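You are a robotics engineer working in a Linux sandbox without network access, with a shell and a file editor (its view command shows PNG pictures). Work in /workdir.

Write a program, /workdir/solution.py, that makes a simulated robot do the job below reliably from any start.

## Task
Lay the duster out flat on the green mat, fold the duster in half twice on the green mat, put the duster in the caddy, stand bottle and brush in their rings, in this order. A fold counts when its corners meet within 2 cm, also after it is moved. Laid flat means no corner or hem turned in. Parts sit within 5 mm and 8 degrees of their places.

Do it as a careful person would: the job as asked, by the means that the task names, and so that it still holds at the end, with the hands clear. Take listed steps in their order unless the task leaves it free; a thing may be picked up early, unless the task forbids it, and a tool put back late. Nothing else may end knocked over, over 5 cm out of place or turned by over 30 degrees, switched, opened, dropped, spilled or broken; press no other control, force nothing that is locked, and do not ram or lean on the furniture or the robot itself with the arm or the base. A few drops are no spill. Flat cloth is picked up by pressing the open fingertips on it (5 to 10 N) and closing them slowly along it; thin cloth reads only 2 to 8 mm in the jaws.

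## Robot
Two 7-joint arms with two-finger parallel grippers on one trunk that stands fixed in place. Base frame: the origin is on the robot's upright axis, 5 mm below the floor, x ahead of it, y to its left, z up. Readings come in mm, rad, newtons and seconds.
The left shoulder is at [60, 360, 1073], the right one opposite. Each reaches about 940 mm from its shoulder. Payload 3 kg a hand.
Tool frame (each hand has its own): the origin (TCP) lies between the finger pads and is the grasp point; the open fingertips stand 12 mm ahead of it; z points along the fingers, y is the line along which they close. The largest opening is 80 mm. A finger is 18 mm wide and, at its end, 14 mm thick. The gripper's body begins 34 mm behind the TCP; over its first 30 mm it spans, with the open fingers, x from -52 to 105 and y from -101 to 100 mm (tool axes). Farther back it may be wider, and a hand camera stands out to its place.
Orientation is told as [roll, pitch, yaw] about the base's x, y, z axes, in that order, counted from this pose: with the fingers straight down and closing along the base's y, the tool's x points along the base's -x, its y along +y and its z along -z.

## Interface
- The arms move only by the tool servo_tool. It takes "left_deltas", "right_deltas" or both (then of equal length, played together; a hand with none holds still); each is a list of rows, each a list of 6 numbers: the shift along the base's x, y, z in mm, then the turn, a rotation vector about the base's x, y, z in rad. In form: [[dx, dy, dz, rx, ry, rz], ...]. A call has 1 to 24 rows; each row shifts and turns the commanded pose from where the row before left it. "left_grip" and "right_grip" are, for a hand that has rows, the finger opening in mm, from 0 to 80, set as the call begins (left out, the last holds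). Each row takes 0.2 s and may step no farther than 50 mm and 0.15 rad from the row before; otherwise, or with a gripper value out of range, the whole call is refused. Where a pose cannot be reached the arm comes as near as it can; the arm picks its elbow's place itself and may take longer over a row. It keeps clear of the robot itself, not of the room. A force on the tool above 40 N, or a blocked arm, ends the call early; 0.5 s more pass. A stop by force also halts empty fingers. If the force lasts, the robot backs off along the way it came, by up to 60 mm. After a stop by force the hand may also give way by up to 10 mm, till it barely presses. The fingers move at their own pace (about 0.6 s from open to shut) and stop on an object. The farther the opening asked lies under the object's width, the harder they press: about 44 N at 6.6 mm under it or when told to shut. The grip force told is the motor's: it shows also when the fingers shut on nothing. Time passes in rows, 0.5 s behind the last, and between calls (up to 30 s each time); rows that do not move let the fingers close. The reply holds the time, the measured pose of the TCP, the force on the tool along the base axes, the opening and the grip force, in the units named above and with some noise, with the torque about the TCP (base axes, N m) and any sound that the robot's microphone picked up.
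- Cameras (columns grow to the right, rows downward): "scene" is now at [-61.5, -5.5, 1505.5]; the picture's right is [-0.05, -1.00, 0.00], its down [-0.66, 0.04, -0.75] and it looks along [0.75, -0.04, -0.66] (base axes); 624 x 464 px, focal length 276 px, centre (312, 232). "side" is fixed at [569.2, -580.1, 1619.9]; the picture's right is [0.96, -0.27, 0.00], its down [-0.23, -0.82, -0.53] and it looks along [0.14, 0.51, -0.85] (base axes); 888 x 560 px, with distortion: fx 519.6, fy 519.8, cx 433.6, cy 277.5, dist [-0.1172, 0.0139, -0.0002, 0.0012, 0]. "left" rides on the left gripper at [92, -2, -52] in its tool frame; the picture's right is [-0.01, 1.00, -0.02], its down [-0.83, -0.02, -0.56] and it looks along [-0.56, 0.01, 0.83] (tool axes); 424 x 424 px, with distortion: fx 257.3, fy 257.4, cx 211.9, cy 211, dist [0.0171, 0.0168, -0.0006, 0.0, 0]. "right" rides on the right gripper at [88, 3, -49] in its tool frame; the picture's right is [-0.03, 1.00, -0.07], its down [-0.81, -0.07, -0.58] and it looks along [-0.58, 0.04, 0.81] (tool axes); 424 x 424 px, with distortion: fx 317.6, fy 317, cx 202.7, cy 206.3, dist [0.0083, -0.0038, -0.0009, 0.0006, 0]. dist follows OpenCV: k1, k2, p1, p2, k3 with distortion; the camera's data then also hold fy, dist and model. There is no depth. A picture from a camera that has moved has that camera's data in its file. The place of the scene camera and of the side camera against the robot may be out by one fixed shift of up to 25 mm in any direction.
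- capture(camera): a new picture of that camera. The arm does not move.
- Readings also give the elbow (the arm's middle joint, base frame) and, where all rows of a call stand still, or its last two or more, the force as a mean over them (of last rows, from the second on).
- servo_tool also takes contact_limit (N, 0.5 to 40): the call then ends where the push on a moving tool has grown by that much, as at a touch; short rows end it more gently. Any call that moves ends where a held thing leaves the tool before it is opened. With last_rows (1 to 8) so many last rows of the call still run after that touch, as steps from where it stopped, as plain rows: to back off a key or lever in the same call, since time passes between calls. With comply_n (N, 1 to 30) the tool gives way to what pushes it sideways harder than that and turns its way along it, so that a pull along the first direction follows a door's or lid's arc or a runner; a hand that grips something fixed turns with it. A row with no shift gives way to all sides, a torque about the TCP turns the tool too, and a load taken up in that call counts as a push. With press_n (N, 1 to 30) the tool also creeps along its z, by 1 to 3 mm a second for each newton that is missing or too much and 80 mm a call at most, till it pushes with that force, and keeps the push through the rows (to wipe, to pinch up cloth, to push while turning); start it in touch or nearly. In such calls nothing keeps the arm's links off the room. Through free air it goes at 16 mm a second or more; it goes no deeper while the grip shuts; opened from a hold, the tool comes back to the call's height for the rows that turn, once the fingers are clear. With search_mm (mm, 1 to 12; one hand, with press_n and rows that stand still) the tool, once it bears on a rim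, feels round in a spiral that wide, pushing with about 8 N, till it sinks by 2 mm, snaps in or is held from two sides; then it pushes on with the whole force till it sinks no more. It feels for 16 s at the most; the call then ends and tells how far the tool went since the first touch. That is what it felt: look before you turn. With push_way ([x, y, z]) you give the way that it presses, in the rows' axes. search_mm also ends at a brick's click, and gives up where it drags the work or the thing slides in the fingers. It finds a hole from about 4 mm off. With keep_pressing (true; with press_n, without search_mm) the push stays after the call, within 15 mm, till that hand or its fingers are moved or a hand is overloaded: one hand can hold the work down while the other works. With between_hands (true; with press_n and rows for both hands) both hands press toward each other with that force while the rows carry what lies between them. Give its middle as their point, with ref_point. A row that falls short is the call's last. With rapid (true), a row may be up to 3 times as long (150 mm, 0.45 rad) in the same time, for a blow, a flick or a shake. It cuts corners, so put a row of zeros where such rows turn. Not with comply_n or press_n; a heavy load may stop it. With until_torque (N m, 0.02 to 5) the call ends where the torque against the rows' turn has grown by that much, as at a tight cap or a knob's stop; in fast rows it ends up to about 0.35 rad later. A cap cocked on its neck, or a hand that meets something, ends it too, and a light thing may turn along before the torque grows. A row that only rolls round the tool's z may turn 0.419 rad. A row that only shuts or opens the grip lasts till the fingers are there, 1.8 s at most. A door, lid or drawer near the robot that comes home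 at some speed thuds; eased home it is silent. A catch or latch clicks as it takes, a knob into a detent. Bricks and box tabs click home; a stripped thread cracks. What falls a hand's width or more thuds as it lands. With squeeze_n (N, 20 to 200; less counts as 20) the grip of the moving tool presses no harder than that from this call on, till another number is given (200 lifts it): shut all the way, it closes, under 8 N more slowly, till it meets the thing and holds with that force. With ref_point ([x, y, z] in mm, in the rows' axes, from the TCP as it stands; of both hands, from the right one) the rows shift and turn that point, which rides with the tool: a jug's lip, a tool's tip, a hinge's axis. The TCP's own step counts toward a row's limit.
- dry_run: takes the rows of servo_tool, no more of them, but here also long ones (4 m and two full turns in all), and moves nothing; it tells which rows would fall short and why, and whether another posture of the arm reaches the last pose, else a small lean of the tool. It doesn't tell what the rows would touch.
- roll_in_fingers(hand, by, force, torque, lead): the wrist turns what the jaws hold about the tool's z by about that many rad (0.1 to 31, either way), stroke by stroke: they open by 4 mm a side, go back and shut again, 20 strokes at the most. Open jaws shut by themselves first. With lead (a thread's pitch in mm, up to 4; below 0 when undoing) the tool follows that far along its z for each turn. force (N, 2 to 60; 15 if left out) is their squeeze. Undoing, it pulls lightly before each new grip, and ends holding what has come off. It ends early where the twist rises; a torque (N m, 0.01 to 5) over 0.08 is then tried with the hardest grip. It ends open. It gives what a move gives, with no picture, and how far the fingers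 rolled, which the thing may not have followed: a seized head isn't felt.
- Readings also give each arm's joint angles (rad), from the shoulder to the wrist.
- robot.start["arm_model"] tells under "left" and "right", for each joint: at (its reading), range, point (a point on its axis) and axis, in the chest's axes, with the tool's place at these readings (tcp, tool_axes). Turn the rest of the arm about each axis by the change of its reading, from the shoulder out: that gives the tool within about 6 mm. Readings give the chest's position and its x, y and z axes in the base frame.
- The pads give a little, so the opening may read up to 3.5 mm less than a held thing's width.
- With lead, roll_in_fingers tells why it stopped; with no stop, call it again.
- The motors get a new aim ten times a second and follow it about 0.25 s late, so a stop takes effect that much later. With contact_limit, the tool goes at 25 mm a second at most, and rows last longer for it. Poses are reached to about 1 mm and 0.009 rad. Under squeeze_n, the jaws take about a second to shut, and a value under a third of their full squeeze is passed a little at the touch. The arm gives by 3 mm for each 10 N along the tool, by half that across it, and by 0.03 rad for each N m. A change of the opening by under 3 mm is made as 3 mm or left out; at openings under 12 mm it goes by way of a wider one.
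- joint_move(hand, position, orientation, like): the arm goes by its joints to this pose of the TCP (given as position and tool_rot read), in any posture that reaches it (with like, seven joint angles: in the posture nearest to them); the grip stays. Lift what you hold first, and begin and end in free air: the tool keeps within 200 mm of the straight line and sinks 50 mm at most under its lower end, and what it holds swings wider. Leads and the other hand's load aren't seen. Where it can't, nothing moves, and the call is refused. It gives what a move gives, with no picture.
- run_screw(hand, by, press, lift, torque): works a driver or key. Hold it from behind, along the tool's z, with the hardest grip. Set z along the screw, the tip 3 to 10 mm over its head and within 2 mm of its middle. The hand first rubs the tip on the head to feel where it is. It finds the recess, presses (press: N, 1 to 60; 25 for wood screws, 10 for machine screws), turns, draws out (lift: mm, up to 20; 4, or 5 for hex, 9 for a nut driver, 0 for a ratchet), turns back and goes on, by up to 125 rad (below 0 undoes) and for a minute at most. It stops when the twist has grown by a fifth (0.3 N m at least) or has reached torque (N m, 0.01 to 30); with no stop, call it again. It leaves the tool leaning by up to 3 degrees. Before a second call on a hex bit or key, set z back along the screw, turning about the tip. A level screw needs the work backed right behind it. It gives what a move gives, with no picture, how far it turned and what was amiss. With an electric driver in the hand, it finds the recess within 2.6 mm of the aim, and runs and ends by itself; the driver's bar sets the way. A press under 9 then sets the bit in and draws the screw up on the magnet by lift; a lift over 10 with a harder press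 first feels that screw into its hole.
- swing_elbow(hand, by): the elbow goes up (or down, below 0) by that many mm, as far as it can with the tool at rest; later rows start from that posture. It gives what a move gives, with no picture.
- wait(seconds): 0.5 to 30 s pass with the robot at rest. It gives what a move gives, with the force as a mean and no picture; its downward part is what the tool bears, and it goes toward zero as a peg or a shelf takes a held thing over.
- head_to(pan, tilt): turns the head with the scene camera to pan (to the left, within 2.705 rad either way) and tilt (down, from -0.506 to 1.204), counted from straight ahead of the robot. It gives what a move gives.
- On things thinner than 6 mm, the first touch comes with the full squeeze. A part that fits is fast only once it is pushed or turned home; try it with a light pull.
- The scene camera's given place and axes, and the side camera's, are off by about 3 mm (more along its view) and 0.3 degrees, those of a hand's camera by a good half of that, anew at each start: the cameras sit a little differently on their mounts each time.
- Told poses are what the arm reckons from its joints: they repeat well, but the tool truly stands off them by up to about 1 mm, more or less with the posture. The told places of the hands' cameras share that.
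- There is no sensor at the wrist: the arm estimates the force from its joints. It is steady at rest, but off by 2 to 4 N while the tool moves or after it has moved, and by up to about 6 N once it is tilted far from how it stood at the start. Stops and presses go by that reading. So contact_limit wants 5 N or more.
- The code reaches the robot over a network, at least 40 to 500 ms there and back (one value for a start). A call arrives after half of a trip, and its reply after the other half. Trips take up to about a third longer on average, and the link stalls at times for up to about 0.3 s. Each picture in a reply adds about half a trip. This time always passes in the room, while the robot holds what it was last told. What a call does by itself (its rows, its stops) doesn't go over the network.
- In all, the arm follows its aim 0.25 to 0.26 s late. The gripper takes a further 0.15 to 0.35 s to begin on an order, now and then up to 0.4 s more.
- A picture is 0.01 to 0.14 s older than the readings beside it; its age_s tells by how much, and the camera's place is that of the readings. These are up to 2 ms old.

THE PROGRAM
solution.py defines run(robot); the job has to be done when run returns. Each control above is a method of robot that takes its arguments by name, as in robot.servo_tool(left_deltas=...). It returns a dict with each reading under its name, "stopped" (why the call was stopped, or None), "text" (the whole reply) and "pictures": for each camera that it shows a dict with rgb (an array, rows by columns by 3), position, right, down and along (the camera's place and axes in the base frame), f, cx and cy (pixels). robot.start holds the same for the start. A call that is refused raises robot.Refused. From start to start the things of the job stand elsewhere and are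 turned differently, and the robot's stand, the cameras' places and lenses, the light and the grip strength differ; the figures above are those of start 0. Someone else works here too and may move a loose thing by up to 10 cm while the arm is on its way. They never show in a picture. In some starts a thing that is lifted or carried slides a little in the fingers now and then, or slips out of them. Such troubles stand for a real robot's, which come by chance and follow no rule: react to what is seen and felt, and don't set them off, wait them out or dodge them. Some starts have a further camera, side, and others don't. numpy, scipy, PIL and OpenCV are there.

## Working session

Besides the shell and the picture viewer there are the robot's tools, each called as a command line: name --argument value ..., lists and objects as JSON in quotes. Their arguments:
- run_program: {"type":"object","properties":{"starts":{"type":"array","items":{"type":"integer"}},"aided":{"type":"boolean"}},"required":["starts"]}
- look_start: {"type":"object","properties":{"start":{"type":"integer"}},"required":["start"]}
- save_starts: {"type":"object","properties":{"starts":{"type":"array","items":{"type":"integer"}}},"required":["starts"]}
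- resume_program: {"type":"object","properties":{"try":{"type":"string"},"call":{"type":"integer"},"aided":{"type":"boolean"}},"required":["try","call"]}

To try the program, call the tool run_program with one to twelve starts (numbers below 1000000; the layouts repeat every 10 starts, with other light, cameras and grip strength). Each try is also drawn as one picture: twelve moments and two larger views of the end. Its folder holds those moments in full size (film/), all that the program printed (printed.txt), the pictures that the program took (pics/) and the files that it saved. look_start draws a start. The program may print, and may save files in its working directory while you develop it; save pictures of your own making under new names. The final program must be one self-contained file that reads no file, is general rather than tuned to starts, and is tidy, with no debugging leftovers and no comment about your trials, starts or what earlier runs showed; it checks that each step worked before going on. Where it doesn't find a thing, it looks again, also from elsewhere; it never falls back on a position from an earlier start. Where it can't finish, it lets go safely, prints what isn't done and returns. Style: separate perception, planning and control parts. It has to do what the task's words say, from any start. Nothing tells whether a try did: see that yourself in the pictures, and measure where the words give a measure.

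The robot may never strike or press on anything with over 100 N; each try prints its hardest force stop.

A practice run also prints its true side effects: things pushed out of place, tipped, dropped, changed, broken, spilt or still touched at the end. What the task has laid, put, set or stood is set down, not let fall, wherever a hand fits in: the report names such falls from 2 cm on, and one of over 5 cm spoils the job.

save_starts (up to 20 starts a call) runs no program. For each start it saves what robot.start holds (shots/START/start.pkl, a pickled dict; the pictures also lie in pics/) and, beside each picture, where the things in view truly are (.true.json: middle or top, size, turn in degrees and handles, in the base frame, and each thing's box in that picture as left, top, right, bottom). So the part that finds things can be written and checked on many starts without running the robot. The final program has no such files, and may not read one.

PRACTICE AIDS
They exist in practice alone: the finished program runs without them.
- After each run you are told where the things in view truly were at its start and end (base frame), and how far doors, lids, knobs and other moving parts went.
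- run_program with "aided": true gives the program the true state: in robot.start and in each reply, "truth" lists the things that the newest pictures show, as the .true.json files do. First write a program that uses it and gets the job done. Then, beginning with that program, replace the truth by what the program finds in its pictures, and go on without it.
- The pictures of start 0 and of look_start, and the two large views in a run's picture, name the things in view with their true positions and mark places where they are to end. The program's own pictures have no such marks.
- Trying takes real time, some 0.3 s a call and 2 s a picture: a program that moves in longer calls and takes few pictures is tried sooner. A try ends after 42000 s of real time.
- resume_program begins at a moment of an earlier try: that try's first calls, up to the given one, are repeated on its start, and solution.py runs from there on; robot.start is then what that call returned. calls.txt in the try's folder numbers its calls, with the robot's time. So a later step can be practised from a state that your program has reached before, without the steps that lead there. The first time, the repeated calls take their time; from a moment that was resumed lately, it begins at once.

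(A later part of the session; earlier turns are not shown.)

```bash
cd /workdir && cat src/p4_control.py src/p5_job.py
```

```text
# ----------------------------------------------------------------------------------------------------------------
# Control
# ----------------------------------------------------------------------------------------------------------------

class Rig:
    """The robot, spoken to in the work frame."""

    def __init__(self, robot, frame):
        self.robot, self.reading = robot, robot.start
        self.whites, self.cameras = {}, {}
        self.frame, self.aims = frame, {}
        self.resync(HANDS)

    def use_frame(self, frame):
        self.frame = frame
        self.resync(HANDS)

    def arms(self):
        start = self.robot.start
        return {hand: Arm(start["arm_model"][hand], start["chest position"], self.frame) for hand in HANDS}

    def pose(self, hand):
        axes = Rotation.from_euler("xyz", self.reading[f"{hand}_tool_rot"]).as_matrix() @ FINGERS_DOWN
        return Pose(self.frame.from_base(self.reading[f"{hand}_position"]), self.frame.axes.T @ axes)

    def angles(self, hand):
        return np.array(self.reading[f"{hand}_joint angles"], float)

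    def opening(self, hand):
        return self.reading[f"{hand}_gripper_width"]

    def resync(self, hands):
        self.aims.update({hand: self.pose(hand) for hand in hands})

    def look(self, camera):
        picture = self.robot.capture(camera=camera)["pictures"][camera]
        fingers = [held_at(self.pose(camera), finger)
                   for finger in finger_shapes(self.opening(camera))] if camera in HANDS else ()
        white = self.whites[camera] if camera in self.whites else table_white(picture["rgb"])
        return View(picture, self.frame, white, fingers)

    def camera(self, hand):
        """The hand camera's pose in the tool's frame, and its focal length."""
        if hand not in self.cameras:
            view, tool = self.look(hand), self.pose(hand)
            self.cameras[hand] = Pose((view.eye - tool.point) @ tool.axes, tool.axes.T @ view.axes), view.picture["f"]
        return self.cameras[hand]

    def order(self, control, **arguments):
        try:
            self.reading = control(**arguments)
        except self.robot.Refused as refusal:
            raise Setback(f"the robot refused a move ({refusal})") from refusal

    def servo(self, rows, grip, **options):
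        for hand in rows:
            options[f"{hand}_deltas"] = rows[hand]
            if grip is not None:
                options[f"{hand}_grip"] = float(grip)
        self.order(self.robot.servo_tool, **options)
        return self.reading["stopped"]

    def glide(self, paths, step=40.0, swing=0.14, grip=None, **options):
        """Leads the hands together through their poses. Returns why they were stopped, or None."""
        rows = {hand: [] for hand in paths}
        for goals in zip(*paths.values()):
            changes = np.array([np.r_[goal.point - self.aims[hand].point,
                                      Rotation.from_matrix(goal.axes @ self.aims[hand].axes.T).as_rotvec()]
                                for hand, goal in zip(paths, goals)])
            count = 1 + int(max(length(changes[:, :3]).max() / step, length(changes[:, 3:]).max() / swing))
            for hand, goal, change in zip(paths, goals, changes):
                rows[hand] += [(change.reshape(2, 3) @ self.frame.axes.T / count).ravel().tolist()] * count
                self.aims[hand] = goal
        for first in range(0, max(map(len, rows.values())), 24):
            if self.servo({hand: rows[hand][first:first + 24] for hand in paths}, grip, **options):
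                self.resync(paths)
                return self.reading["stopped"]
        self.resync([hand for hand in paths if length(self.pose(hand).point - self.aims[hand].point) > 2.5])
        return None

    def arrived(self, hand, goal, tolerance=8.0):
        pose = self.pose(hand)
        twist = Rotation.from_matrix(pose.axes @ goal.axes.T).magnitude()
        return length(pose.point - goal.point) < tolerance and twist < 0.1

    def move(self, paths, **options):
        """Glides, and makes sure that the hands got there."""
        stopped = self.glide(paths, **options)
        if stopped:
            raise Setback(f"a move was cut short ({stopped})")
        if not all(self.arrived(hand, poses[-1], 14.0) for hand, poses in paths.items()):
            raise Setback("a hand fell short of its place")

    def pause(self, hands, rows, grip=None, **options):
        self.servo({hand: [[0.0] * 6] * rows for hand in hands}, grip, **options)
        if options or self.reading["stopped"]:
            self.resync(hands)

    def rise(self, hands, height, **options):
        self.glide({hand: [raised(self.aims[hand], height)] for hand in hands}, **options)

    def take_posture(self, hand, pose, posture):
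        orientation = Rotation.from_matrix(self.frame.axes @ pose.axes @ FINGERS_DOWN).as_euler("xyz")
        self.order(self.robot.joint_move, hand=hand, position=self.frame.to_base(pose.point).tolist(),
                   orientation=orientation.tolist(), like=posture.tolist())
        self.resync([hand])

    def press_down(self, poses, above, force):
        """Lowers the hands on to what lies at most that far above the poses, and presses on it."""
        self.move({hand: [raised(pose, above)] for hand, pose in poses.items()}, step=25)
        self.glide({hand: [pose] for hand, pose in poses.items()}, step=2.5, contact_limit=5)
        self.pause(poses, 3, press_n=force, push_way=[0, 0, -1])
# ----------------------------------------------------------------------------------------------------------------
# The job
# ----------------------------------------------------------------------------------------------------------------

FOLD_INSET = 30.0


class Job:
    """The steps of the task, each of which looks, acts and checks."""

    def __init__(self, robot):
        self.rig = Rig(robot, Frame((0.0, 0.0, USUAL_TABLE_HEIGHT), 0.0))
        self.planner = Planner(self.rig.arms(), 0.0)
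        self.table = self.caddy = self.duster = None
        self.resting, self.spots = set(), {}

    # Getting about

    def approach(self, plan, grip=WIDE_OPEN, alone=True, stage=0):
        """Takes a hand to that stage of its plan."""
        rig, hand, goal, posture = self.rig, plan.hand, plan.poses[stage], plan.postures[stage]
        for other in HANDS:
            if alone and other != hand:
                self.park(other)
        self.resting.discard(hand)
        way = self.planner.transit(hand, rig.angles(hand), goal, posture)
        if rig.glide({hand: way}, step=49, swing=0.149, grip=grip):
            raise Setback(f"the {hand} hand was held up on its way")
        if not rig.arrived(hand, goal) or np.abs(rig.angles(hand) - posture).max() > 1.2:
            log("posture", hand, rig.angles(hand), posture, rig.pose(hand).point - goal.point, "other arm" in rig.reading["text"])  #D
            rig.rise([hand], max(0.0, 260 - rig.pose(hand).point[2]))
            rig.take_posture(hand, raised(goal, max(0.0, 260 - goal.point[2])), posture)
            rig.move({hand: [goal]})

    def park(self, hand):
        if hand not in self.resting:
            self.approach(self.planner.rest(hand), alone=False)
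            self.resting.add(hand)

    def view(self, hand, target, half, slant=(0.0, 0.0)):
        self.approach(self.planner.lookout(hand, self.rig.camera(hand), at(target), half, slant))
        return self.rig.look(hand)

    # Survey

    def survey(self):
        rig = self.rig
        for hand in HANDS:
            self.park(hand)
        near = spot_patch(rig.look("scene"), "green", (750, 0), np.array([400.0, 900.0]), 0.0, 30000)
        views = [self.view("right", near - (20, 0), 290, (0.0, slant)) for slant in (0.15, -0.25)]
        rig.whites["right"] = views[0].white
        height = mat_height(views, near)
        mat, half = find_mat(views, near, height)
        self.settle(Frame(rig.frame.to_base(at(mat.centre, height)), mat.yaw), -half[0] - 30)
        spot = self.planner.choose("right", self.planner.strokes("right", [np.array([-110.0, 20.0])], [0.0], [(0.0, 0.0)]))
        self.approach(spot, grip=36)
        rig.press_down({"right": raised(spot.poses[1], -8)}, 20, 5)
        height = rig.pose("right").point[2] - FINGERTIP
        log("touch", height)  #D
        rig.rise(["right"], 90)
        views = [View(view.picture, rig.frame, view.white) for view in views]
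        mat, half = find_mat(views, np.zeros(2), height)
        frame = Frame(rig.frame.to_base(at(mat.centre, height)), rig.frame.yaw + mat.yaw)
        edge = np.mean([find_table_edge(View(view.picture, frame, view.white), half) for view in views])
        self.settle(frame, edge)
        self.table = Table(edge, half)
        self.locate_caddy()
        self.duster = spot_patch(rig.look("scene"), "red", (0, -150), np.array([200.0, 330.0]), 15.0, 6000)

    def settle(self, frame, edge):
        self.rig.use_frame(frame)
        self.planner = Planner(self.rig.arms(), edge)

    def locate_caddy(self):
        for hand in HANDS:
            self.park(hand)
        near = spot_patch(self.rig.look("scene"), "yellow", (0, 300), np.array([210.0, 500.0]), 20.0, 20000)
        view = self.view("left", near, 230)
        self.rig.whites["left"] = view.white
        self.caddy = find_caddy(view, near, self.caddy)
        log("caddy", self.caddy.centre, self.caddy.yaw)  #D
        self.planner.note_caddy(self.caddy)

    def locate_part(self, part):
        """Looks for the part where it was last seen, then all around the caddy."""
        offsets = ((20, 190), (120, 330), (-80, 330), (260, 120), (20, 500), (260, -120))
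        known = [self.spots[part]] if part in self.spots else []
        for near in known + [self.caddy.centre + offset for offset in offsets]:
            with suppress(Setback):
                spot = find_part(self.view("left", near, 250), part, near, 220.0, self.caddy)
                if spot is not None:
                    return self.note_part(part, spot)
        raise Setback(f"the {part.name} was not found standing")

    def note_part(self, part, spot):
        self.spots[part] = spot
        self.planner.note_part(part, spot)

    def lane(self):
        """The y along which the duster is folded: on the mat and clear of the caddy."""
        caddy_side = rectangle(self.caddy, CADDY_HALF)[:, 1].min()
        return min(DUSTER_SIDE / 2 + 16 - self.table.mat_half[1], caddy_side - DUSTER_SIDE / 2 - 25)

    # The duster

    def see_duster(self, half, height, slants=((0.0, 0.0),)):
        views = [self.view("right", self.duster, half, slant) for slant in slants]
        outline = find_duster(views, self.table, self.duster, half + 60.0, height)
        self.duster = middle(outline)
        if caddy_strayed(views[0], self.caddy):
            self.locate_caddy()
        return outline

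    def see_quad(self, half, ply, yaw=0.0):
        quad = Quad(self.see_duster(half, ply.height), yaw)
        log("quad", quad.centre, round(quad.yaw, 2), quad.sides.round(), quad.bluntness.round(), round(quad.raggedness), round(area(quad.outline) / DUSTER_SIDE ** 2, 2))  #D
        return quad

    def stroke(self, plans, opening, above, force, step):
        rig = self.rig
        for plan in plans:
            self.approach(plan, grip=opening, alone=plan is plans[0])
        rig.press_down({plan.hand: plan.poses[1] for plan in plans}, above, force)
        paths = {plan.hand: [raised(pose, rig.pose(plan.hand).point[2] - plan.poses[1].point[2])
                             for pose in plan.poses[2:]] for plan in plans}
        rig.glide(paths, step=step, swing=0.1, press_n=force, push_way=[0, 0, -1])
        rig.rise(paths, 80)

    def tug(self, plan):
        log("tug", plan.hand, plan.poses[1].point[:2].round(), plan.poses[-1].point[:2].round(), round(np.arccos(-plan.poses[-1].axes[2, 2]), 1))  #D
        self.stroke([plan], 0.0, 14, 7, 12)

    def slide_pack(self, start, goal):
        self.stroke([self.planner.shift_pack(start, goal)], WIDE_OPEN, 30, 5, 8)
        self.duster = goal.centre

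    def spread(self):
        outline = self.see_duster(170, LAYER, ((0.0, 0.0), (0.0, 0.9)))
        tip = max(find_tips(outline), key=lambda t: t.point[1] - 0.2 * t.point[0] - 30 * t.angle)
        tip = tip._replace(inward=unit(tip.inward + 0.6 * unit(self.duster - tip.point)))
        tip = hook_tip(self, tip)  #D
        self.tug(self.planner.tug(tip, np.array([100.0, self.lane() + DUSTER_SIDE / 2 + 15]), unit((-0.6, -1)), [TIP_INSET]))
        self.duster = np.array([30.0, self.lane() - 30])
        for count in range(14):
            quad = self.see_quad(250, SHEET)
            goal = Place(np.array([-14.0, self.lane()]), 0.0)
            corners, targets = four_tips(quad.outline), rectangle(goal, DUSTER_SIDE / 2)
            corners = np.where(length(corners - quad.corners)[:, None] < 20, quad.corners, corners)
            if lies_flat(quad, self.table) and np.abs(corners - targets).max() < max(18, 4 * count + 4):
                return quad
            self.tug(self.planner.next_tug(corners, targets))
        raise Setback("not aligned")

    def scoop(self, plans, ply):
        """Takes the overhanging hem into the jaws."""
        rig, hands = self.rig, [plan.hand for plan in plans]
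        for plan in plans:
            self.approach(plan, alone=plan is plans[0])
        rig.move({plan.hand: plan.poses[1:SCOOP_POSES - 1] for plan in plans}, step=20)
        rig.move({plan.hand: [plan.poses[SCOOP_POSES - 1]] for plan in plans}, step=10)
        rig.pause(hands, 2, grip=0)
        log("scooped", [(rig.opening(hand), rig.pose(hand).point, (rig.pose(hand).axes[1] * 10).round()) for hand in hands])  #D
        peek(self, hands)  #D
        if min(map(rig.opening, hands)) < ply.thickness:
            raise Setback("the jaws missed the hem")

    def take_over(self, plans):
        """Carries the hem up to the last pose but one, from where the far hem can be seen."""
        self.rig.move({plan.hand: plan.poses[SCOOP_POSES:-1] for plan in plans}, step=18)

    def lay_hem(self, plans, shifts, ply):
        rig, hands = self.rig, [plan.hand for plan in plans]
        rig.move({plan.hand: [shifted(plan.poses[-1], at(shift))] for plan, shift in zip(plans, shifts)}, step=12)
        log("release", np.round(shifts).tolist(), [(rig.opening(hand), rig.pose(hand).point) for hand in hands])  #D
        peek(self, hands)  #D
        rig.pause(hands, 2, grip=ply.release)
        rig.rise(hands, 70, step=12)

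    def tauten(self, plans):
        """Draws the held hem taut, and returns the plans with the hands that far apart."""
        rig = self.rig
        rig.glide({hand: [shifted(rig.aims[hand], 14 * SIDE[hand] * LEFT)] for hand in HANDS}, step=1.5, contact_limit=5)
        gain = np.mean([SIDE[plan.hand] * (rig.aims[plan.hand].point - plan.poses[0].point)[1] for plan in plans]) - 2.5
        return [plan._replace(poses=[shifted(pose, gain * SIDE[plan.hand] * LEFT) for pose in plan.poses])
                for plan in plans]

    def fold_once(self, quad):
        lane = self.lane()
        goals = np.array([(self.table.edge - SHEET.overhang, lane + SIDE[hand] * DUSTER_SIDE / 2) for hand in HANDS])
        self.stroke(self.planner.haul(quad.corners[[0, 3]], goals).plans, 0.0, 10, 6, 12)
        self.duster = np.array([self.table.edge + 60, lane])
        quad = self.see_quad(220, SHEET)
        hems = {hand: near_hem(quad.outline, goal[1] - SIDE[hand] * FOLD_INSET) for hand, goal in zip(HANDS, goals)}
        log("hems", hems)  #D
        plans = self.planner.fold_sheet(hems, DUSTER_SIDE / 2 + 8 - self.table.mat_half[0]).plans
        self.scoop(plans, SHEET)
        plans = self.tauten(plans)
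        self.take_over(plans)
        misses = []
        for plan in plans:
            expected = np.array([plan.poses[-2].point[0] - SHEET.path[-2][0], lane + SIDE[plan.hand] * DUSTER_SIDE / 2])
            corner = find_corner(self.rig.look(plan.hand), self.table, expected, (1.0, SIDE[plan.hand]), SHEET.height)
            log("corner", plan.hand, expected, corner)  #D
            misses.append(np.zeros(2) if corner is None else corner - expected)
        tails = [DUSTER_SIDE - 34 - (far[0] - plan.poses[SCOOP_POSES - 1].point[0])
                 for plan, far in zip(plans, quad.corners[[2, 1]])]
        log("tails", np.round(tails), np.round(misses).tolist())  #D
        aside = np.mean(misses, axis=0)[1] - 3
        self.lay_hem(plans, [(1.4 * miss[0] - 0.7 * tail, aside) for miss, tail in zip(misses, tails)], SHEET)
        self.duster = np.array([-90.0, lane])
        return self.see_quad(190, STRIP)

    def bring_to_edge(self, quad, angle, ply):
        """Turns the folded cloth to that angle and slides it over the edge. Returns it as it then lies."""
        reach = np.abs(towards(angle)) @ (quad.sides[:2] + quad.sides[2:]) / 4
        goal = Place(np.array([self.table.edge - ply.overhang + reach, self.lane()]), angle)
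        for _ in range(3):
            self.slide_pack(quad, Place(goal.centre, angle + 0.05 * (angle - quad.yaw)))
            quad = self.see_quad(reach + 45, ply, angle)
            log("at edge", quad.centre - goal.centre, round(quad.yaw - angle, 3), quad.corners.round().tolist())  #D
            if abs(quad.centre[0] - goal.centre[0]) < 6 and abs(quad.yaw - angle) < 0.04:
                break
        return quad

    def fold_twice(self, quad):
        quad = self.bring_to_edge(quad, np.pi / 2, STRIP)
        hem = near_hem(quad.outline, quad.corners[:2, 1].mean())
        far = np.array([DUSTER_SIDE / 2 + 12 - self.table.mat_half[0], hem[1]])
        log("hem", hem)  #D
        plan = self.planner.choose("right", self.planner.folds(hem, far, STRIP), STRIP.release)
        expected = np.array([far[0], quad.corners[1, 1]])
        watch = self.planner.watch("left", self.rig.camera("left"), expected, plan)
        self.scoop([plan], STRIP)
        self.take_over([plan])
        self.approach(watch, alone=False)
        corner = find_corner(self.rig.look("left"), self.table, expected, (1.0, 1.0), STRIP.height)
        log("far corner", expected, corner)  #D
        self.lay_hem([plan], [np.zeros(2) if corner is None else (corner - expected) * (1.7, 1.0)], STRIP)
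        self.duster = np.array([-90.0, self.lane()])
        return self.see_quad(130, STACK)

    def stow(self, quad):
        rig = self.rig
        quad = self.bring_to_edge(quad, 0.75 * np.pi, STACK)
        hem = near_hem(quad.outline, quad.centre[1])
        self.locate_caddy()
        for part in PARTS:
            self.locate_part(part)
        bay = Place(self.caddy.bay, wrap(self.caddy.yaw, np.pi / 2))
        plan = best_plan(lambda hand: self.planner.stow(hand, hem, bay), HANDS)
        hand, over = plan.hand, SCOOP_POSES + len(HOIST)
        log("stow", hand, plan.score, hem, bay)  #D
        self.scoop([plan], STACK)
        rig.move({hand: plan.poses[SCOOP_POSES:over + 1]}, step=20, swing=0.1)
        log("strayed", caddy_strayed(rig.look(hand), self.caddy)); peek(self, [hand])  #D
        rig.move({hand: plan.poses[over + 1:]}, step=11)
        peek(self, [hand])  #D
        rig.pause([hand], 3, grip=STACK.release)
        away = shifted(rig.aims[hand], -45 * rig.aims[hand].axes[:, 2])
        rig.move({hand: [away, raised(away, 80)]}, step=12)
        self.duster = bay.centre
        view = self.view("left", self.duster, 170)
        quad = Quad(find_duster([view], self.table, self.duster, 170.0, STACK.height + CADDY_FLOOR), bay.yaw)
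        log("in bay", spin(quad.centre - bay.centre, -bay.yaw), round(quad.yaw - bay.yaw, 2), quad.sides.round(), true_bay())  #D

    # Bottle and brush

    def take_part(self, part):
        """Goes to the part, follows it if it is not where it was seen, grips and lifts it."""
        rig = self.rig
        for _ in range(3):
            plan = self.planner.stand_either(part, self.spots[part], self.caddy.rings[PARTS.index(part)].centre)
            log("stand", part.name, plan.hand, round(plan.score, 2), plan.poses[-1].axes[:, 2], plan.poses[-1].axes[2, 1])  #D
            self.approach(plan)
            spot = find_part(rig.look(plan.hand), part, self.spots[part], 40.0)
            log("sighted", self.spots[part], spot, true_part(part))  #D
            if spot is None:
                break
            miss = at(spot - self.spots[part])
            self.note_part(part, spot)
            if length(miss) < 12:
                rig.move({plan.hand: [shifted(pose, miss) for pose in plan.poses[:2]]}, step=15, grip=PART_OPENING)
                rig.pause([plan.hand], 2, grip=0)
                log("gripped", rig.opening(plan.hand))  #D
                if abs(rig.opening(plan.hand) - part.grip_width) > 8:
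                    raise Setback(f"the fingers missed the {part.name}")
                rig.move({plan.hand: [shifted(plan.poses[2], miss)]}, step=15)
                return plan
        raise Setback(f"the {part.name} is not where it was seen")

    def stand_part(self, part):
        rig = self.rig
        self.locate_caddy()
        for other in PARTS[PARTS.index(part):]:
            self.locate_part(other)
        ring = self.caddy.rings[PARTS.index(part)].centre
        plan = self.take_part(part)
        hand = plan.hand
        rig.move({hand: plan.poses[3:-3]}, step=22, swing=0.1)
        seen, clarity = find_ring(Chart(rig.look(hand), ring, 60.0, RING_HEIGHT, cell=0.5), ring)
        log("ring", ring, seen, round(clarity, 2), rig.opening(hand), true_ring(ring), true_part(part) - rig.pose(hand).point)  #D
        over, seat, clear = (shifted(pose, at(seen.centre - ring)) for pose in plan.poses[-3:])
        rig.move({hand: [over]}, step=15)
        rig.glide({hand: [raised(seat, -5)]}, step=4, contact_limit=5)
        log("seated", rig.pose(hand).point - seat.point, rig.opening(hand))  #D
        rig.pause([hand], 2, grip=PART_OPENING)
        rig.move({hand: [clear]}, step=15)
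        spot = find_part(rig.look(hand), part, seen.centre, 20.0, floor=CADDY_FLOOR)
        log("stood", None if spot is None else spot - seen.centre, true_part(part)[:2] - true_ring(ring))  #D
        self.note_part(part, seen.centre)


def run(robot):
    job = Job(robot)
    job.survey()
    job.stow(job.fold_twice(job.fold_once(job.spread())))
```

```bash
cd /workdir && cat src/p2_perception.py; cat dev/tail.py dev/x1.py dev/x4.py dev/ed.py dev/lib.py
```

```text
# ----------------------------------------------------------------------------------------------------------------
# Perception
# ----------------------------------------------------------------------------------------------------------------

def table_white(rgb):
    """The colour that the pale table top has in this picture."""
    pixels = cv2.blur(np.float32(rgb), (5, 5)).reshape(-1, 3)
    pixels = pixels[pixels.max(axis=1) <= max(248, pixels.max(axis=1).min())]
    paleness = pixels.min(axis=1)
    return np.median(pixels[paleness >= np.percentile(paleness, 75)], axis=0) + 4


class View:
    """A picture with its camera. Blockers are point clouds whose hulls hide the scene."""

    def __init__(self, picture, frame, white, blockers=()):
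        self.picture, self.white = picture, white
        self.eye = frame.from_base(picture["position"])
        self.axes = frame.axes.T @ np.c_[picture["right"], picture["down"], picture["along"]]
        self.rgb = cv2.GaussianBlur(np.float32(picture["rgb"]), (0, 0), 0.6)
        self.free = np.ones(self.rgb.shape[:2], np.uint8)
        for points in blockers:
            cv2.fillConvexPoly(self.free, cv2.convexHull(np.int32(self.pixels(points))), 0)

    def pixels(self, points):
        picture = self.picture
        local = (points - self.eye) @ self.axes
        depth = np.maximum(local[..., 2], 1.0)
        x, y = local[..., 0] / depth, local[..., 1] / depth
        k1, k2, p1, p2, k3 = picture.get("dist", np.zeros(5))
        r2 = np.minimum(x * x + y * y, 3.0)
        scale = 1 + r2 * (k1 + r2 * (k2 + r2 * k3))
        column = x * scale + 2 * p1 * x * y + p2 * (r2 + 2 * x * x)
        row = y * scale + 2 * p2 * x * y + p1 * (r2 + 2 * y * y)
        return np.stack([picture["f"] * column + picture["cx"],
                         picture.get("fy", picture["f"]) * row + picture["cy"]], axis=-1).clip(-5000, 5000)


class Chart:
    """A view redrawn on a level plane, as log colour ratios against the table top. Rows run along x."""

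    def __init__(self, view, centre, half, height, cell=1.0):
        self.view, self.height, self.cell = view, height, cell
        self.corner = np.asarray(centre, float)[:2] - half
        xs, ys = (np.arange(0, 2 * h, cell) for h in np.broadcast_to(half, 2))
        self.grid = self.corner + np.stack(np.meshgrid(xs, ys, indexing="ij"), axis=-1)
        pixels = np.float32(view.pixels(np.dstack([self.grid, np.full(self.grid.shape[:2], height)])))
        self.seen = cv2.remap(view.free, pixels, None, cv2.INTER_NEAREST) > 0
        rgb = cv2.remap(view.rgb, pixels, None, cv2.INTER_LINEAR, borderMode=cv2.BORDER_REPLICATE)
        self.rgb = rgb  #D
        red, green, blue = np.log((rgb + 4) / view.white).transpose(2, 0, 1)
        self.redness, self.yellowness, self.light = red - green, green - blue, (red + green) / 2

    def mask(self, colour):
        red, yellow = self.redness, self.yellowness
        return self.seen & {
            "green": (red < -0.16) & (yellow > 0.3 * red - 0.03),
            "yellow": (yellow > 0.36) & (yellow > 1.8 * red) & (red > -0.16),
            "red": (red > 0.2) & (yellow < 0.55 * red + 0.05),
            "blue": (red < -0.25) & (yellow < -0.15),
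            "wood": (red > 0.05) & (yellow > 0.03) & (red + yellow > 0.2) & (yellow < 0.8),
        }[colour]

    def morph(self, mask, operation, radius):
        size = 2 * max(1, round(radius / self.cell)) + 1
        disc = cv2.getStructuringElement(cv2.MORPH_ELLIPSE, (size, size))
        return cv2.morphologyEx(np.uint8(mask), operation, disc) > 0

    def outlines(self, mask, least_area):
        """Outer borders of the mask's patches, the largest first."""
        contours = cv2.findContours(np.uint8(mask), cv2.RETR_EXTERNAL, cv2.CHAIN_APPROX_NONE)[0]
        borders = [self.corner + self.cell * contour[:, 0, ::-1] for contour in contours]
        return sorted((border for border in borders if area(border) >= least_area), key=area, reverse=True)

    def inside(self, polygon):
        cells = np.int32(np.round((polygon - self.corner) / self.cell))[:, ::-1]
        return cv2.fillPoly(np.zeros(self.seen.shape, np.uint8), [np.ascontiguousarray(cells)], 1) > 0

    def sample(self, layer, points):
        return map_coordinates(np.float32(layer), np.moveaxis((points - self.corner) / self.cell, -1, 0), order=1)

    def in_sight(self, points):
        """Which of the points lie clear of the picture's border and of the fingers."""
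        return self.sample(self.morph(np.pad(self.seen[1:-1, 1:-1], 1), cv2.MORPH_ERODE, 3), points) > 0.5

    def scale(self, height):
        """How much larger than life the chart draws what lies at that height."""
        return (self.view.eye[2] - self.height) / (self.view.eye[2] - height)

    def drawn(self, points, height):
        """Where the chart draws points that lie at that height."""
        return self.view.eye[:2] + (points - self.view.eye[:2]) * self.scale(height)


def area(polygon):
    return cv2.contourArea(np.float32(polygon))


def bounding_box(points):
    """The tightest rectangle: its place, turned by 45 degrees at most, and its half sizes."""
    (x, y), _, degrees = cv2.minAreaRect(np.float32(points))
    yaw = wrap(np.radians(degrees), np.pi / 2)
    return Place(np.array([x, y]), yaw), np.ptp(spin(points, -yaw), axis=0) / 2


def rectangle(place, half):
    return place.centre + spin(np.array([[-1, 1], [1, 1], [1, -1], [-1, -1]]) * half, place.yaw)


def spot_patch(view, colour, centre, half, height, least_area):
    """The middle of the largest patch of that colour, or None."""
    chart = Chart(view, centre, half, height, cell=3.0)
    borders = chart.outlines(chart.morph(chart.mask(colour), cv2.MORPH_CLOSE, 6), least_area)
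    return bounding_box(borders[0])[0].centre if borders else None


def mat_height(views, centre):
    """The height at which two views draw the mat alike."""
    def mismatch(height, layer, cell):
        first, second = (Chart(view, centre, 240.0, height, cell) for view in views)
        mat = first.morph(first.mask("green") | second.mask("green"), cv2.MORPH_DILATE, 4)
        shared = mat & first.seen & second.seen
        if shared.sum() < 200:
            return np.inf
        difference = (getattr(first, layer) - getattr(second, layer))[shared]
        return np.abs(difference - np.median(difference)).mean()

    rough = min(np.arange(-120.0, 121.0, 6.0), key=lambda height: mismatch(height, "redness", 4.0))
    return min(rough + np.arange(-8.0, 8.1, 0.5), key=lambda height: mismatch(height, "light", 2.0))


def find_mat(views, centre, height):
    """The mat's place and half sizes, or None."""
    charts = [Chart(view, centre, 340.0, height) for view in views]
    green = np.any([chart.mask("green") for chart in charts], axis=0)
    green = charts[0].morph(charts[0].morph(green, cv2.MORPH_CLOSE, 3), cv2.MORPH_OPEN, 3)
    borders = charts[0].outlines(green, 50000)
    return bounding_box(borders[0]) if borders else None


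def find_table_edge(view, mat_half):
    """The x of the table's near edge, which runs along the mat's, or None."""
    chart = Chart(view, (-mat_half[0] - 66, 0), np.array([60.0, mat_half[1]]), 0.0, cell=0.5)
    steps = sum(np.abs(layer[4:] - layer[:-4]) for layer in (chart.light, chart.redness, chart.yellowness))
    profile = np.median(steps * (chart.seen[4:] & chart.seen[:-4]), axis=1)
    profile -= np.median(profile)
    if profile.max() < 0.02:
        return None
    row = np.flatnonzero(profile > 0.6 * profile.max())[-1]
    rows = np.arange(max(0, row - 8), row + 1)
    return np.average(chart.grid[rows + 2, 0, 0], weights=profile[rows].clip(0) ** 2)


def find_ring(chart, near):
    """The bright circular rim close to that point, and how clearly it shows."""
    spokes = towards(np.linspace(0, 2 * np.pi, 40, endpoint=False)).T
    radii = np.arange(20.0, 38.1, 0.5)
    for reach, step in ((10.0, 1.0), (1.0, 0.25)):
        centres = near + box_points(*[np.arange(-reach, reach + 0.01, step)] * 2, [0])[:, :2]
        light = chart.sample(chart.light, centres[:, None, None] + radii[:, None, None] * spokes)
        ridge = (2 * light[:, 7:-7] - light[:, :-14] - light[:, 14:]).clip(-0.4, 0.4).mean(axis=2)
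        best, size = np.unravel_index(ridge.argmax(), ridge.shape)
        near = centres[best]
    return Ring(near, radii[size + 7]), ridge.max()


def fit_caddy(view, near):
    """The place of the caddy's rim, with the yaw along its long side, or None."""
    chart = Chart(view, near, 300.0, CADDY_RIM)
    borders = chart.outlines(chart.morph(chart.mask("yellow"), cv2.MORPH_CLOSE, 2), 25000)
    if not borders:
        return None
    border = borders[0][chart.in_sight(borders[0])][::2]
    core = chart.outlines(chart.morph(chart.inside(borders[0]), cv2.MORPH_OPEN, 30), 20000)
    if not core or len(border) < 150:
        return None

    def misfit(guess):
        points, eye = (spin(p - guess[:2], -guess[2]) for p in (border, view.eye[:2]))
        rim = np.array([-CADDY_HALF, CADDY_HALF])
        foot = eye + (rim - CADDY_TAPER * np.sign(rim) - eye) * chart.scale(0.0)
        return np.maximum(np.minimum(rim, foot)[0] - points, points - np.maximum(rim, foot)[1]).max(axis=1)

    box = bounding_box(core[0])[0]
    fit = min((least_squares(misfit, [*box.centre, box.yaw + quarter], loss="cauchy", f_scale=2.0,
                             x_scale=[1, 1, 0.01]) for quarter in (0, np.pi / 2)), key=lambda f: f.cost)
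    return Place(fit.x[:2], fit.x[2]) if np.mean(np.abs(fit.fun) < 4) > 0.6 else None


def find_caddy(view, near, known=None):
    """The caddy with its bay and its rings, the wider ring first, or None. Its yaw points from bay to rings."""
    place = fit_caddy(view, near)
    if place is None:
        return None
    centre, yaw = place
    if known:
        change = wrap(yaw - known.yaw, np.pi)
        yaw = known.yaw + change
        rings = [Ring(centre + spin(ring.centre - known.centre, change), ring.radius) for ring in known.rings]
    else:
        tops = Chart(view, centre, 200.0, RING_HEIGHT, cell=0.7)
        ends = {end: [find_ring(tops, centre + spin(RING_OFFSET * (1, side), end)) for side in (-1, 1)]
                for end in (yaw, yaw + np.pi)}
        yaw = max(ends, key=lambda end: sum(clarity for _, clarity in ends[end]))
        rings = sorted((ring for ring, _ in ends[yaw]), key=lambda ring: -ring.radius)
    return Caddy(centre, yaw, centre - BAY_OFFSET * towards(yaw), rings)


def caddy_shadow(chart, caddy, margin):
    """The cells in which the chart draws the caddy."""
    corners = np.vstack([chart.drawn(rectangle(caddy, CADDY_HALF + margin), z) for z in (0.0, RING_HEIGHT)])
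    return chart.inside(cv2.convexHull(np.float32(corners))[:, 0])


def caddy_strayed(view, caddy):
    """Whether the view shows some of the caddy beside its known place."""
    chart = Chart(view, caddy.centre, 280.0, CADDY_RIM / 2, cell=2.0)
    stray = chart.mask("yellow") & ~caddy_shadow(chart, caddy, 10) & (chart.light > -1.6)
    return bool(chart.outlines(chart.morph(stray, cv2.MORPH_OPEN, 4), 1200))


def find_part(view, part, near, reach, caddy=None, floor=0.0):
    """Where the part stands upright within reach of that point and outside the given caddy, or None."""
    knots = np.add(part.outline, (floor, 0.0))
    heights = np.linspace(knots[0, 0], knots[-1, 0], 24)
    radii = np.interp(heights, *knots.T)
    chart = Chart(view, near, reach + 60.0, heights.mean(), cell=0.7)
    mask = chart.mask(part.colour)
    if caddy is not None:
        chart.seen &= ~caddy_shadow(chart, caddy, 3)
    fits = []
    for border in chart.outlines(chart.morph(mask & chart.seen, cv2.MORPH_OPEN, 3), 1.6 * radii.max() ** 2)[:6]:
        points = border[chart.in_sight(border)]
        if len(points) < 50 or area(border) > 6000:
            continue

        def misfit(centre, points=points):
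            slices = chart.drawn(centre, heights[:, None])
            return (length(points[:, None] - slices) - radii * chart.scale(heights)).min(axis=1)

        fit = least_squares(misfit, border.mean(axis=0), loss="cauchy", f_scale=1.0)
        fits.append((np.mean(np.abs(fit.fun) < 1.8), tuple(fit.x)))
    log("part", part.name, [(round(s, 2), np.array(c)) for s, c in fits])  #D
    return np.array(max(fits)[1]) if fits and max(fits)[0] > 0.6 else None


def duster_mask(chart, table):
    """The red checks, and the pale ones between them. Beyond the table, deeper reds belong to other things."""
    red, on_table = chart.mask("red"), chart.grid[..., 0] > table.edge + 5
    if (red & on_table).any():
        depth = chart.redness - chart.light
        foreign = depth > np.percentile(depth[red & on_table], 92) + 0.2
        red &= on_table | ~chart.morph(foreign, cv2.MORPH_DILATE, 2)
    red = chart.morph(red, cv2.MORPH_OPEN, 2) & (chart.grid[..., 0] > table.edge - 60)
    on_mat = (np.abs(chart.grid - chart.drawn(np.zeros(2), 0.0)) < table.mat_half * chart.scale(0.0) - 7).all(axis=2)
    pale = on_mat & chart.seen & ~chart.mask("green") & ~chart.morph(chart.mask("yellow"), cv2.MORPH_DILATE, 4)
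    pale = chart.morph(pale, cv2.MORPH_OPEN, 3) & chart.morph(red, cv2.MORPH_DILATE, 24)
    return chart.morph(red | pale, cv2.MORPH_CLOSE, 15)


def find_duster(views, table, near, half, height):
    """The outline on which all the views agree, a point to each mm, or None."""
    charts = [Chart(view, near, half, height) for view in views]
    masks = [duster_mask(chart, table) for chart in charts]
    agreed = np.all([mask | ~chart.seen for mask, chart in zip(masks, charts)], axis=0) & np.any(masks, axis=0)
    borders = charts[0].outlines(agreed, 6000)
    show(charts, borders[:1])  #D
    if not borders:
        return None
    ring = np.vstack([borders[0][::3], borders[0][:1]])
    run = np.r_[0, np.cumsum(length(np.diff(ring, axis=0)))]
    return np.stack([np.interp(np.arange(0, run[-1]), run, part) for part in ring.T], axis=1)


def find_corner(view, table, near, outward, height):
    """The duster's corner that lies close to that point and faces outward, or None."""
    chart = Chart(view, near, 80.0, height, cell=0.5)
    cloth = duster_mask(chart, table) & chart.seen & (length(chart.grid - near) < 45)
    if not cloth.any():
        return None
    points = chart.grid[cloth]
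    reach = points @ unit(outward)
    corner = points[reach > reach.max() - 2].mean(axis=0) + 2 * unit(outward)
    show([chart], [corner + box_points(np.arange(-3, 4), np.arange(-3, 4), [0])[:, :2] / 2], "c")  #D
    return corner if length(corner - near) < 42 and chart.in_sight(corner[None])[0] else None


def middle(outline):
    moments = cv2.moments(np.float32(outline))
    return np.array([moments["m10"], moments["m01"]]) / moments["m00"]


def near_hem(outline, y):
    """The outline's point nearest to the robot at that y."""
    aside = np.abs(outline[:, 1] - y)
    return np.array([outline[aside < aside.min() + 14, 0].min(), y])


def find_tips(outline, arm=22):
    """The pointed places of an outline."""
    before, after = (np.roll(outline, shift, axis=0) - outline for shift in (arm, -arm))
    angles = np.arccos(((before * after).sum(axis=1) / (length(before) * length(after))).clip(-1, 1))
    sharpest = np.min([np.roll(angles, shift) for shift in range(-arm, arm + 1)], axis=0)
    tips = [Tip(outline[k], unit(before[k] + after[k]), angles[k])
            for k in np.flatnonzero((angles == sharpest) & (angles < 2.8))]
    return [tip for tip in tips
            if cv2.pointPolygonTest(np.float32(outline), tuple(tip.point + 6 * tip.inward), False) > 0]


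def four_tips(outline):
    """The corners of the largest quadrilateral in the outline: near left, far left, far right, near right.

    A duster that lies askew is taken to be turned anticlockwise.
    """
    hull = cv2.convexHull(np.float32(outline[::2]))[:, 0].astype(float)
    spans = hull - hull[:, None]
    areas = np.einsum("ijx,ikx->ijk", spin(spans, np.pi / 2), spans)
    first, third = np.unravel_index(np.ptp(areas, axis=2).argmax(), areas.shape[:2])
    points = hull[[first, areas[first, third].argmax(), third, areas[first, third].argmin()]]
    return min((np.roll(points, k, axis=0) for k in range(4)), key=lambda corners: abs(square_yaw(corners) - 0.4))


def square_yaw(corners):
    sides = np.roll(corners, -1, axis=0) - corners
    return heading(sum(spin(side, k * np.pi / 2) for k, side in enumerate(sides)))


class Quad:
    """Four straight sides fitted to an outline that is turned by about yaw.

    Before that turn, the corners run near left, far left, far right, near right.
    """

    def __init__(self, outline, yaw=0.0):
        self.outline = outline
        self.corners = spin(rectangle(*bounding_box(spin(outline, -yaw))), yaw)
        for _ in range(2):
            lines = [self.fit_side(start, end) for start, end in zip(self.corners, np.roll(self.corners, -1, axis=0))]
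            self.corners = np.array([crossing(lines[k - 1], lines[k]) for k in range(4)])
        self.sides = length(np.roll(self.corners, -1, axis=0) - self.corners)
        self.centre, self.yaw = self.corners.mean(axis=0), square_yaw(self.corners)
        self.bluntness = cdist(self.corners, outline).min(axis=1)
        self.raggedness = np.abs([off_line(outline, line) for line in lines]).min(axis=0).max()

    def fit_side(self, start, end):
        line = start, unit(end - start)
        share = (self.outline - start) @ line[1] / max(length(end - start), 1.0)
        close = (np.abs(share - 0.5) < 0.4) & (np.abs(off_line(self.outline, line)) < 45)
        return fit_line(self.outline[close]) if close.sum() > 20 else line


def lies_flat(quad, table):
    """Whether the outline is the whole square. A pale corner does not show against the bare table."""
    off_mat = (np.abs(quad.corners) > table.mat_half - 8).any(axis=1)
    diagonals = length(quad.corners[:2] - quad.corners[2:])
    return (quad.sides.min() > 0.93 * DUSTER_SIDE and area(quad.outline) > 0.93 * DUSTER_SIDE ** 2
            and np.ptp(diagonals) < 28 and (quad.bluntness < 14 + 10 * off_mat).all() and quad.raggedness < 17)


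# ---- debug tail
import time, pickle, traceback, builtins
np.set_printoptions(precision=1, suppress=True, linewidth=220, legacy="1.25")
_LOG = open("log.txt", "w"); _G = dict(n=0, truth={}, t0=time.time(), t=0, job=None, views=[])
def log(*a): builtins.print(f"[{time.time()-_G['t0']:4.0f}/{_G['t']:5.1f}]", *[round(x, 2) if isinstance(x, float) else x for x in a], file=_LOG, flush=True)
def own():
    d = _G["truth"].get("duster")
    return _G["job"].rig.frame.from_base(np.array(d["own_corners"])) if d else None
def tell(tag):
    C = own()
    if C is None: return
    d = _G["truth"]["duster"]; near = [f"{i}{j}:{length(C[i] - C[j]):.0f}/{length((C[i] - C[j])[:2]):.0f}" for i in range(4) for j in range(i + 1, 4) if length(C[i] - C[j]) < 90]
    if len(near) == 6:
        a = heading(C.mean(0) - _G["job"].rig.frame.from_base(d["centre"])) - np.pi / 4; D = (C - C[1]) @ turn(UP, a)
        near.append("STK " + "".join(str(D[i].round().astype(int).tolist()) for i in (0, 3, 2)).replace(" ", "") + f" {cdist(C, C).max():.0f}/{cdist(C[:, :2], C[:, :2]).max():.0f}")
    log("  TRUE", tag, C.round().astype(int).tolist(), "open", d["lies_open"], "top", round(d["top_z"] - _G["job"].rig.frame.origin[2]), *near)
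def show(charts, borders, tag="v"):
    for chart in charts:
        im = np.uint8((chart.rgb / chart.view.white * 200).clip(0, 255))[..., ::-1].copy(); im[~chart.seen] //= 2
        for b in borders:
            q = np.int32((b - chart.corner) / chart.cell); im[q[::3, 0], q[::3, 1]] = (255, 255, 0)
        im = im[::-1, ::-1].copy(); C = own()
        for i, q in enumerate(C if C is not None else []):
            r, c = np.array(im.shape[:2]) - 1 - np.int32((chart.drawn(q[:2], q[2]) - chart.corner) / chart.cell)
            cv2.circle(im, (int(c), int(r)), 3, (255, 0, 0), 1); cv2.putText(im, str(i), (int(c) + 5, int(r)), 0, 0.5, (255, 0, 0))
        _G["n"] += 1; cv2.imwrite(f"{tag}{_G['n']:02d}.png", im)
    if tag == "v": tell(f"v{_G['n']}")
def true_part(part):
    t = _G["truth"].get({"bottle": "shelf cleaner bottle", "brush": "round shelf brush"}[part.name])
    return _G["job"].rig.frame.from_base(t["centre"]) if t else np.full(3, np.nan)
def true_ring(near):
    t = _G["truth"].get("caddy"); F = _G["job"].rig.frame
    if not t: return np.full(2, np.nan)
    return min((F.from_base(t["centre"])[:2] + spin(RING_OFFSET * (1, k), np.radians(t["yaw"] + 90) - F.yaw) for k in (1, -1)), key=lambda c: length(c - near))
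def true_bay():
    T = _G["truth"]
    return spin(np.subtract(T["duster"]["centre"], T["caddy_top"]["top"])[:2], -np.radians(T["caddy_top"]["yaw"] + 90)) if "caddy_top" in T else None
def peek(job, hands):
    if PEEK:
        for h in hands: job.rig.look(h)
        tell("peek")
PEEK = False
def hook_tip(job, tip): return tip
class _Spy:
    def __init__(self, robot): self._r = robot; self.start = self._note(robot.start); self.Refused = robot.Refused
    def _note(self, r):
        _G["t"] = r.get("time_s", _G["t"]); tr = r.get("truth") or []
        for t in tr.get("things", tr) if isinstance(tr, dict) else tr: _G["truth"][t["name"] + ("_top" if "top" in t else "")] = t
        return r
    def __getattr__(self, name):
        def call(**kw):
            r = self._note(getattr(self._r, name)(**kw)); _G["calls"] = _G.get("calls", 0) + 1
            if r.get("stopped") and ("contact_limit" not in kw or "40" in r["stopped"]): log("  STOP", name, r["stopped"][:150])
            return r
        return call
_init, _look, _run = Job.__init__, Rig.look, run
def _spy_init(self, robot): _G["job"] = self; _init(self, robot)
def _spy_look(self, camera):
    v = _look(self, camera); _G["views"].append(dict(camera=camera, picture=v.picture, white=v.white, free=v.free, truth=dict(_G["truth"]), frame=(self.frame.origin, self.frame.yaw), n=_G["n"], t=_G["t"])); return v
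Job.__init__, Rig.look = _spy_init, _spy_look
def setup(robot): pass
def run(robot):
    _G["rng"] = np.random.default_rng(int(sum(1000 * p["f"] + p["cx"] for p in robot.start["pictures"].values())))
    setup(robot)
    try: _run(_Spy(robot))
    except Exception: log(traceback.format_exc())
    log("END calls", _G.get("calls")); pickle.dump(dict(views=_G["views"], table=_G["job"].table and tuple(_G["job"].table)), open("views.pkl", "wb"))
PEEK = False
def peek(job, hands): tell("peek")
def hook_tip(job, tip):
    C = own(); log("tip error", tip.point - C[2, :2], tip.inward, tip.angle)
    return tip
def _run(robot):
    job = Job(robot); job.survey()
    for part in PARTS:
        for k in range(3):
            try:
                job.stand_part(part); break
            except Setback as e:
                log("SETBACK", e); hands = [h for h in HANDS if h not in job.resting]
                job.rig.pause(hands, 4, grip=80); job.rig.rise(hands, 80); job.rig.look(hands[0])
                t = _G["truth"][{"bottle": "shelf cleaner bottle", "brush": "round shelf brush"}[part.name]]; log("after", true_part(part), t["tilt"])
import re
def sub(f,a,b,n=1):
    p='/workdir/'+({'1':'src/p1_geometry.py','2':'src/p2_perception.py','3':'src/p3_planning.py','4':'src/p4_control.py','5':'src/p5_job.py'}.get(str(f),f))
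    s=open(p).read(); assert s.count(a)>=1 and (n==0 or s.count(a)==n),(s.count(a),a); open(p,'w').write(s.replace(a,b))
def put(f,name,text,after=None):
    """replace def `name` (or insert after def `after`)"""
    p='/workdir/'+{'1':'src/p1_geometry.py','2':'src/p2_perception.py','3':'src/p3_planning.py','4':'src/p4_control.py','5':'src/p5_job.py'}[str(f)]
    L=open(p).read().rstrip().split('\n'); key=after or name
    hits=[i for i,l in enumerate(L) if re.match(rf'\s{{0,4}}(def|class) {key}\b',l)]; assert len(hits)==1,(key,hits)
    i=hits[0]; ind=len(L[i])-len(L[i].lstrip()); j=i+1
    while j<len(L) and (not L[j].strip() or len(L[j])-len(L[j].lstrip())>ind): j+=1
    k=j
    while not L[k-1].strip(): k-=1
    new=text.strip('\n').split('\n')
    if after: L[k:k]=['']*(1 if ind else 2)+new
    elif text.strip(): L[i:k]=new
    else: L[i:j]=[] if j==len(L) or len(L[j])-len(L[j].lstrip())==ind else ['']
    open(p,'w').write('\n'.join(L).rstrip()+'\n')
import os,sys,glob,pickle,time,builtins; os.chdir('/workdir/tmp')
exec("".join(open(f).read()+"\n" for f in sorted(glob.glob('/workdir/src/p*.py'))))
np.set_printoptions(precision=2,suppress=True,linewidth=220,legacy='1.25')
def log(*a):
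    if '-v' in sys.argv: print('   ',*a)
def show(*a): pass
def load(run):
    D=pickle.load(open(glob.glob(f'/workdir/runs/{run}/views.pkl')[0],'rb')); out=[]
    for v in D['views']:
        F=Frame(*v['frame']); w=View(v['picture'],F,v['white']); w.free=v['free']; w.info=v; w.frame=F; out.append(w)
    return out, D['table'] and Table(*D['table'])
import json
def world(s):
    S=pickle.load(open(f'/workdir/shots/{s}/start.pkl','rb')); T={}
    for f in glob.glob(f'/workdir/shots/{s}/pics/*.true.json'):
        t=json.load(open(f))
        for x in (t.get('things',t) if isinstance(t,dict) else t): T[x['name']+('_top' if 'top' in x else '')]=x
    m=T['green mat_top']; F=Frame(m['top'],np.radians(m['yaw']+90))
    P=Planner({h:Arm(S['arm_model'][h],S['chest position'],F) for h in HANDS},-210.)
    c=F.from_base(T['caddy']['centre'])[:2]; y=np.radians(T['caddy']['yaw']+90)-F.yaw
    C=Caddy(c,y,c-BAY_OFFSET*towards(y),[Ring(c+spin(RING_OFFSET*(1,k),y),r) for k,r in((1,30),(-1,26))]); P.note_caddy(C)
    parts={p:F.from_base(T[n]['centre'])[:2] for p,n in((BOTTLE,'shelf cleaner bottle'),(BRUSH,'round shelf brush'))}
    for p in parts: P.note_part(p,parts[p])
    return P,C,parts,F
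def jaws(plan):
    z=plan.poses[0].axes[:,2]; e=plan.poses[-1].axes[:,2]
    return f"{plan.hand[0]} sk{np.arcsin(z[1]):+.1f} cam{'L' if plan.poses[0].axes[1,0]>0 else 'R'} dip{np.arctan2(-e[2],e[0]):.1f}"
```

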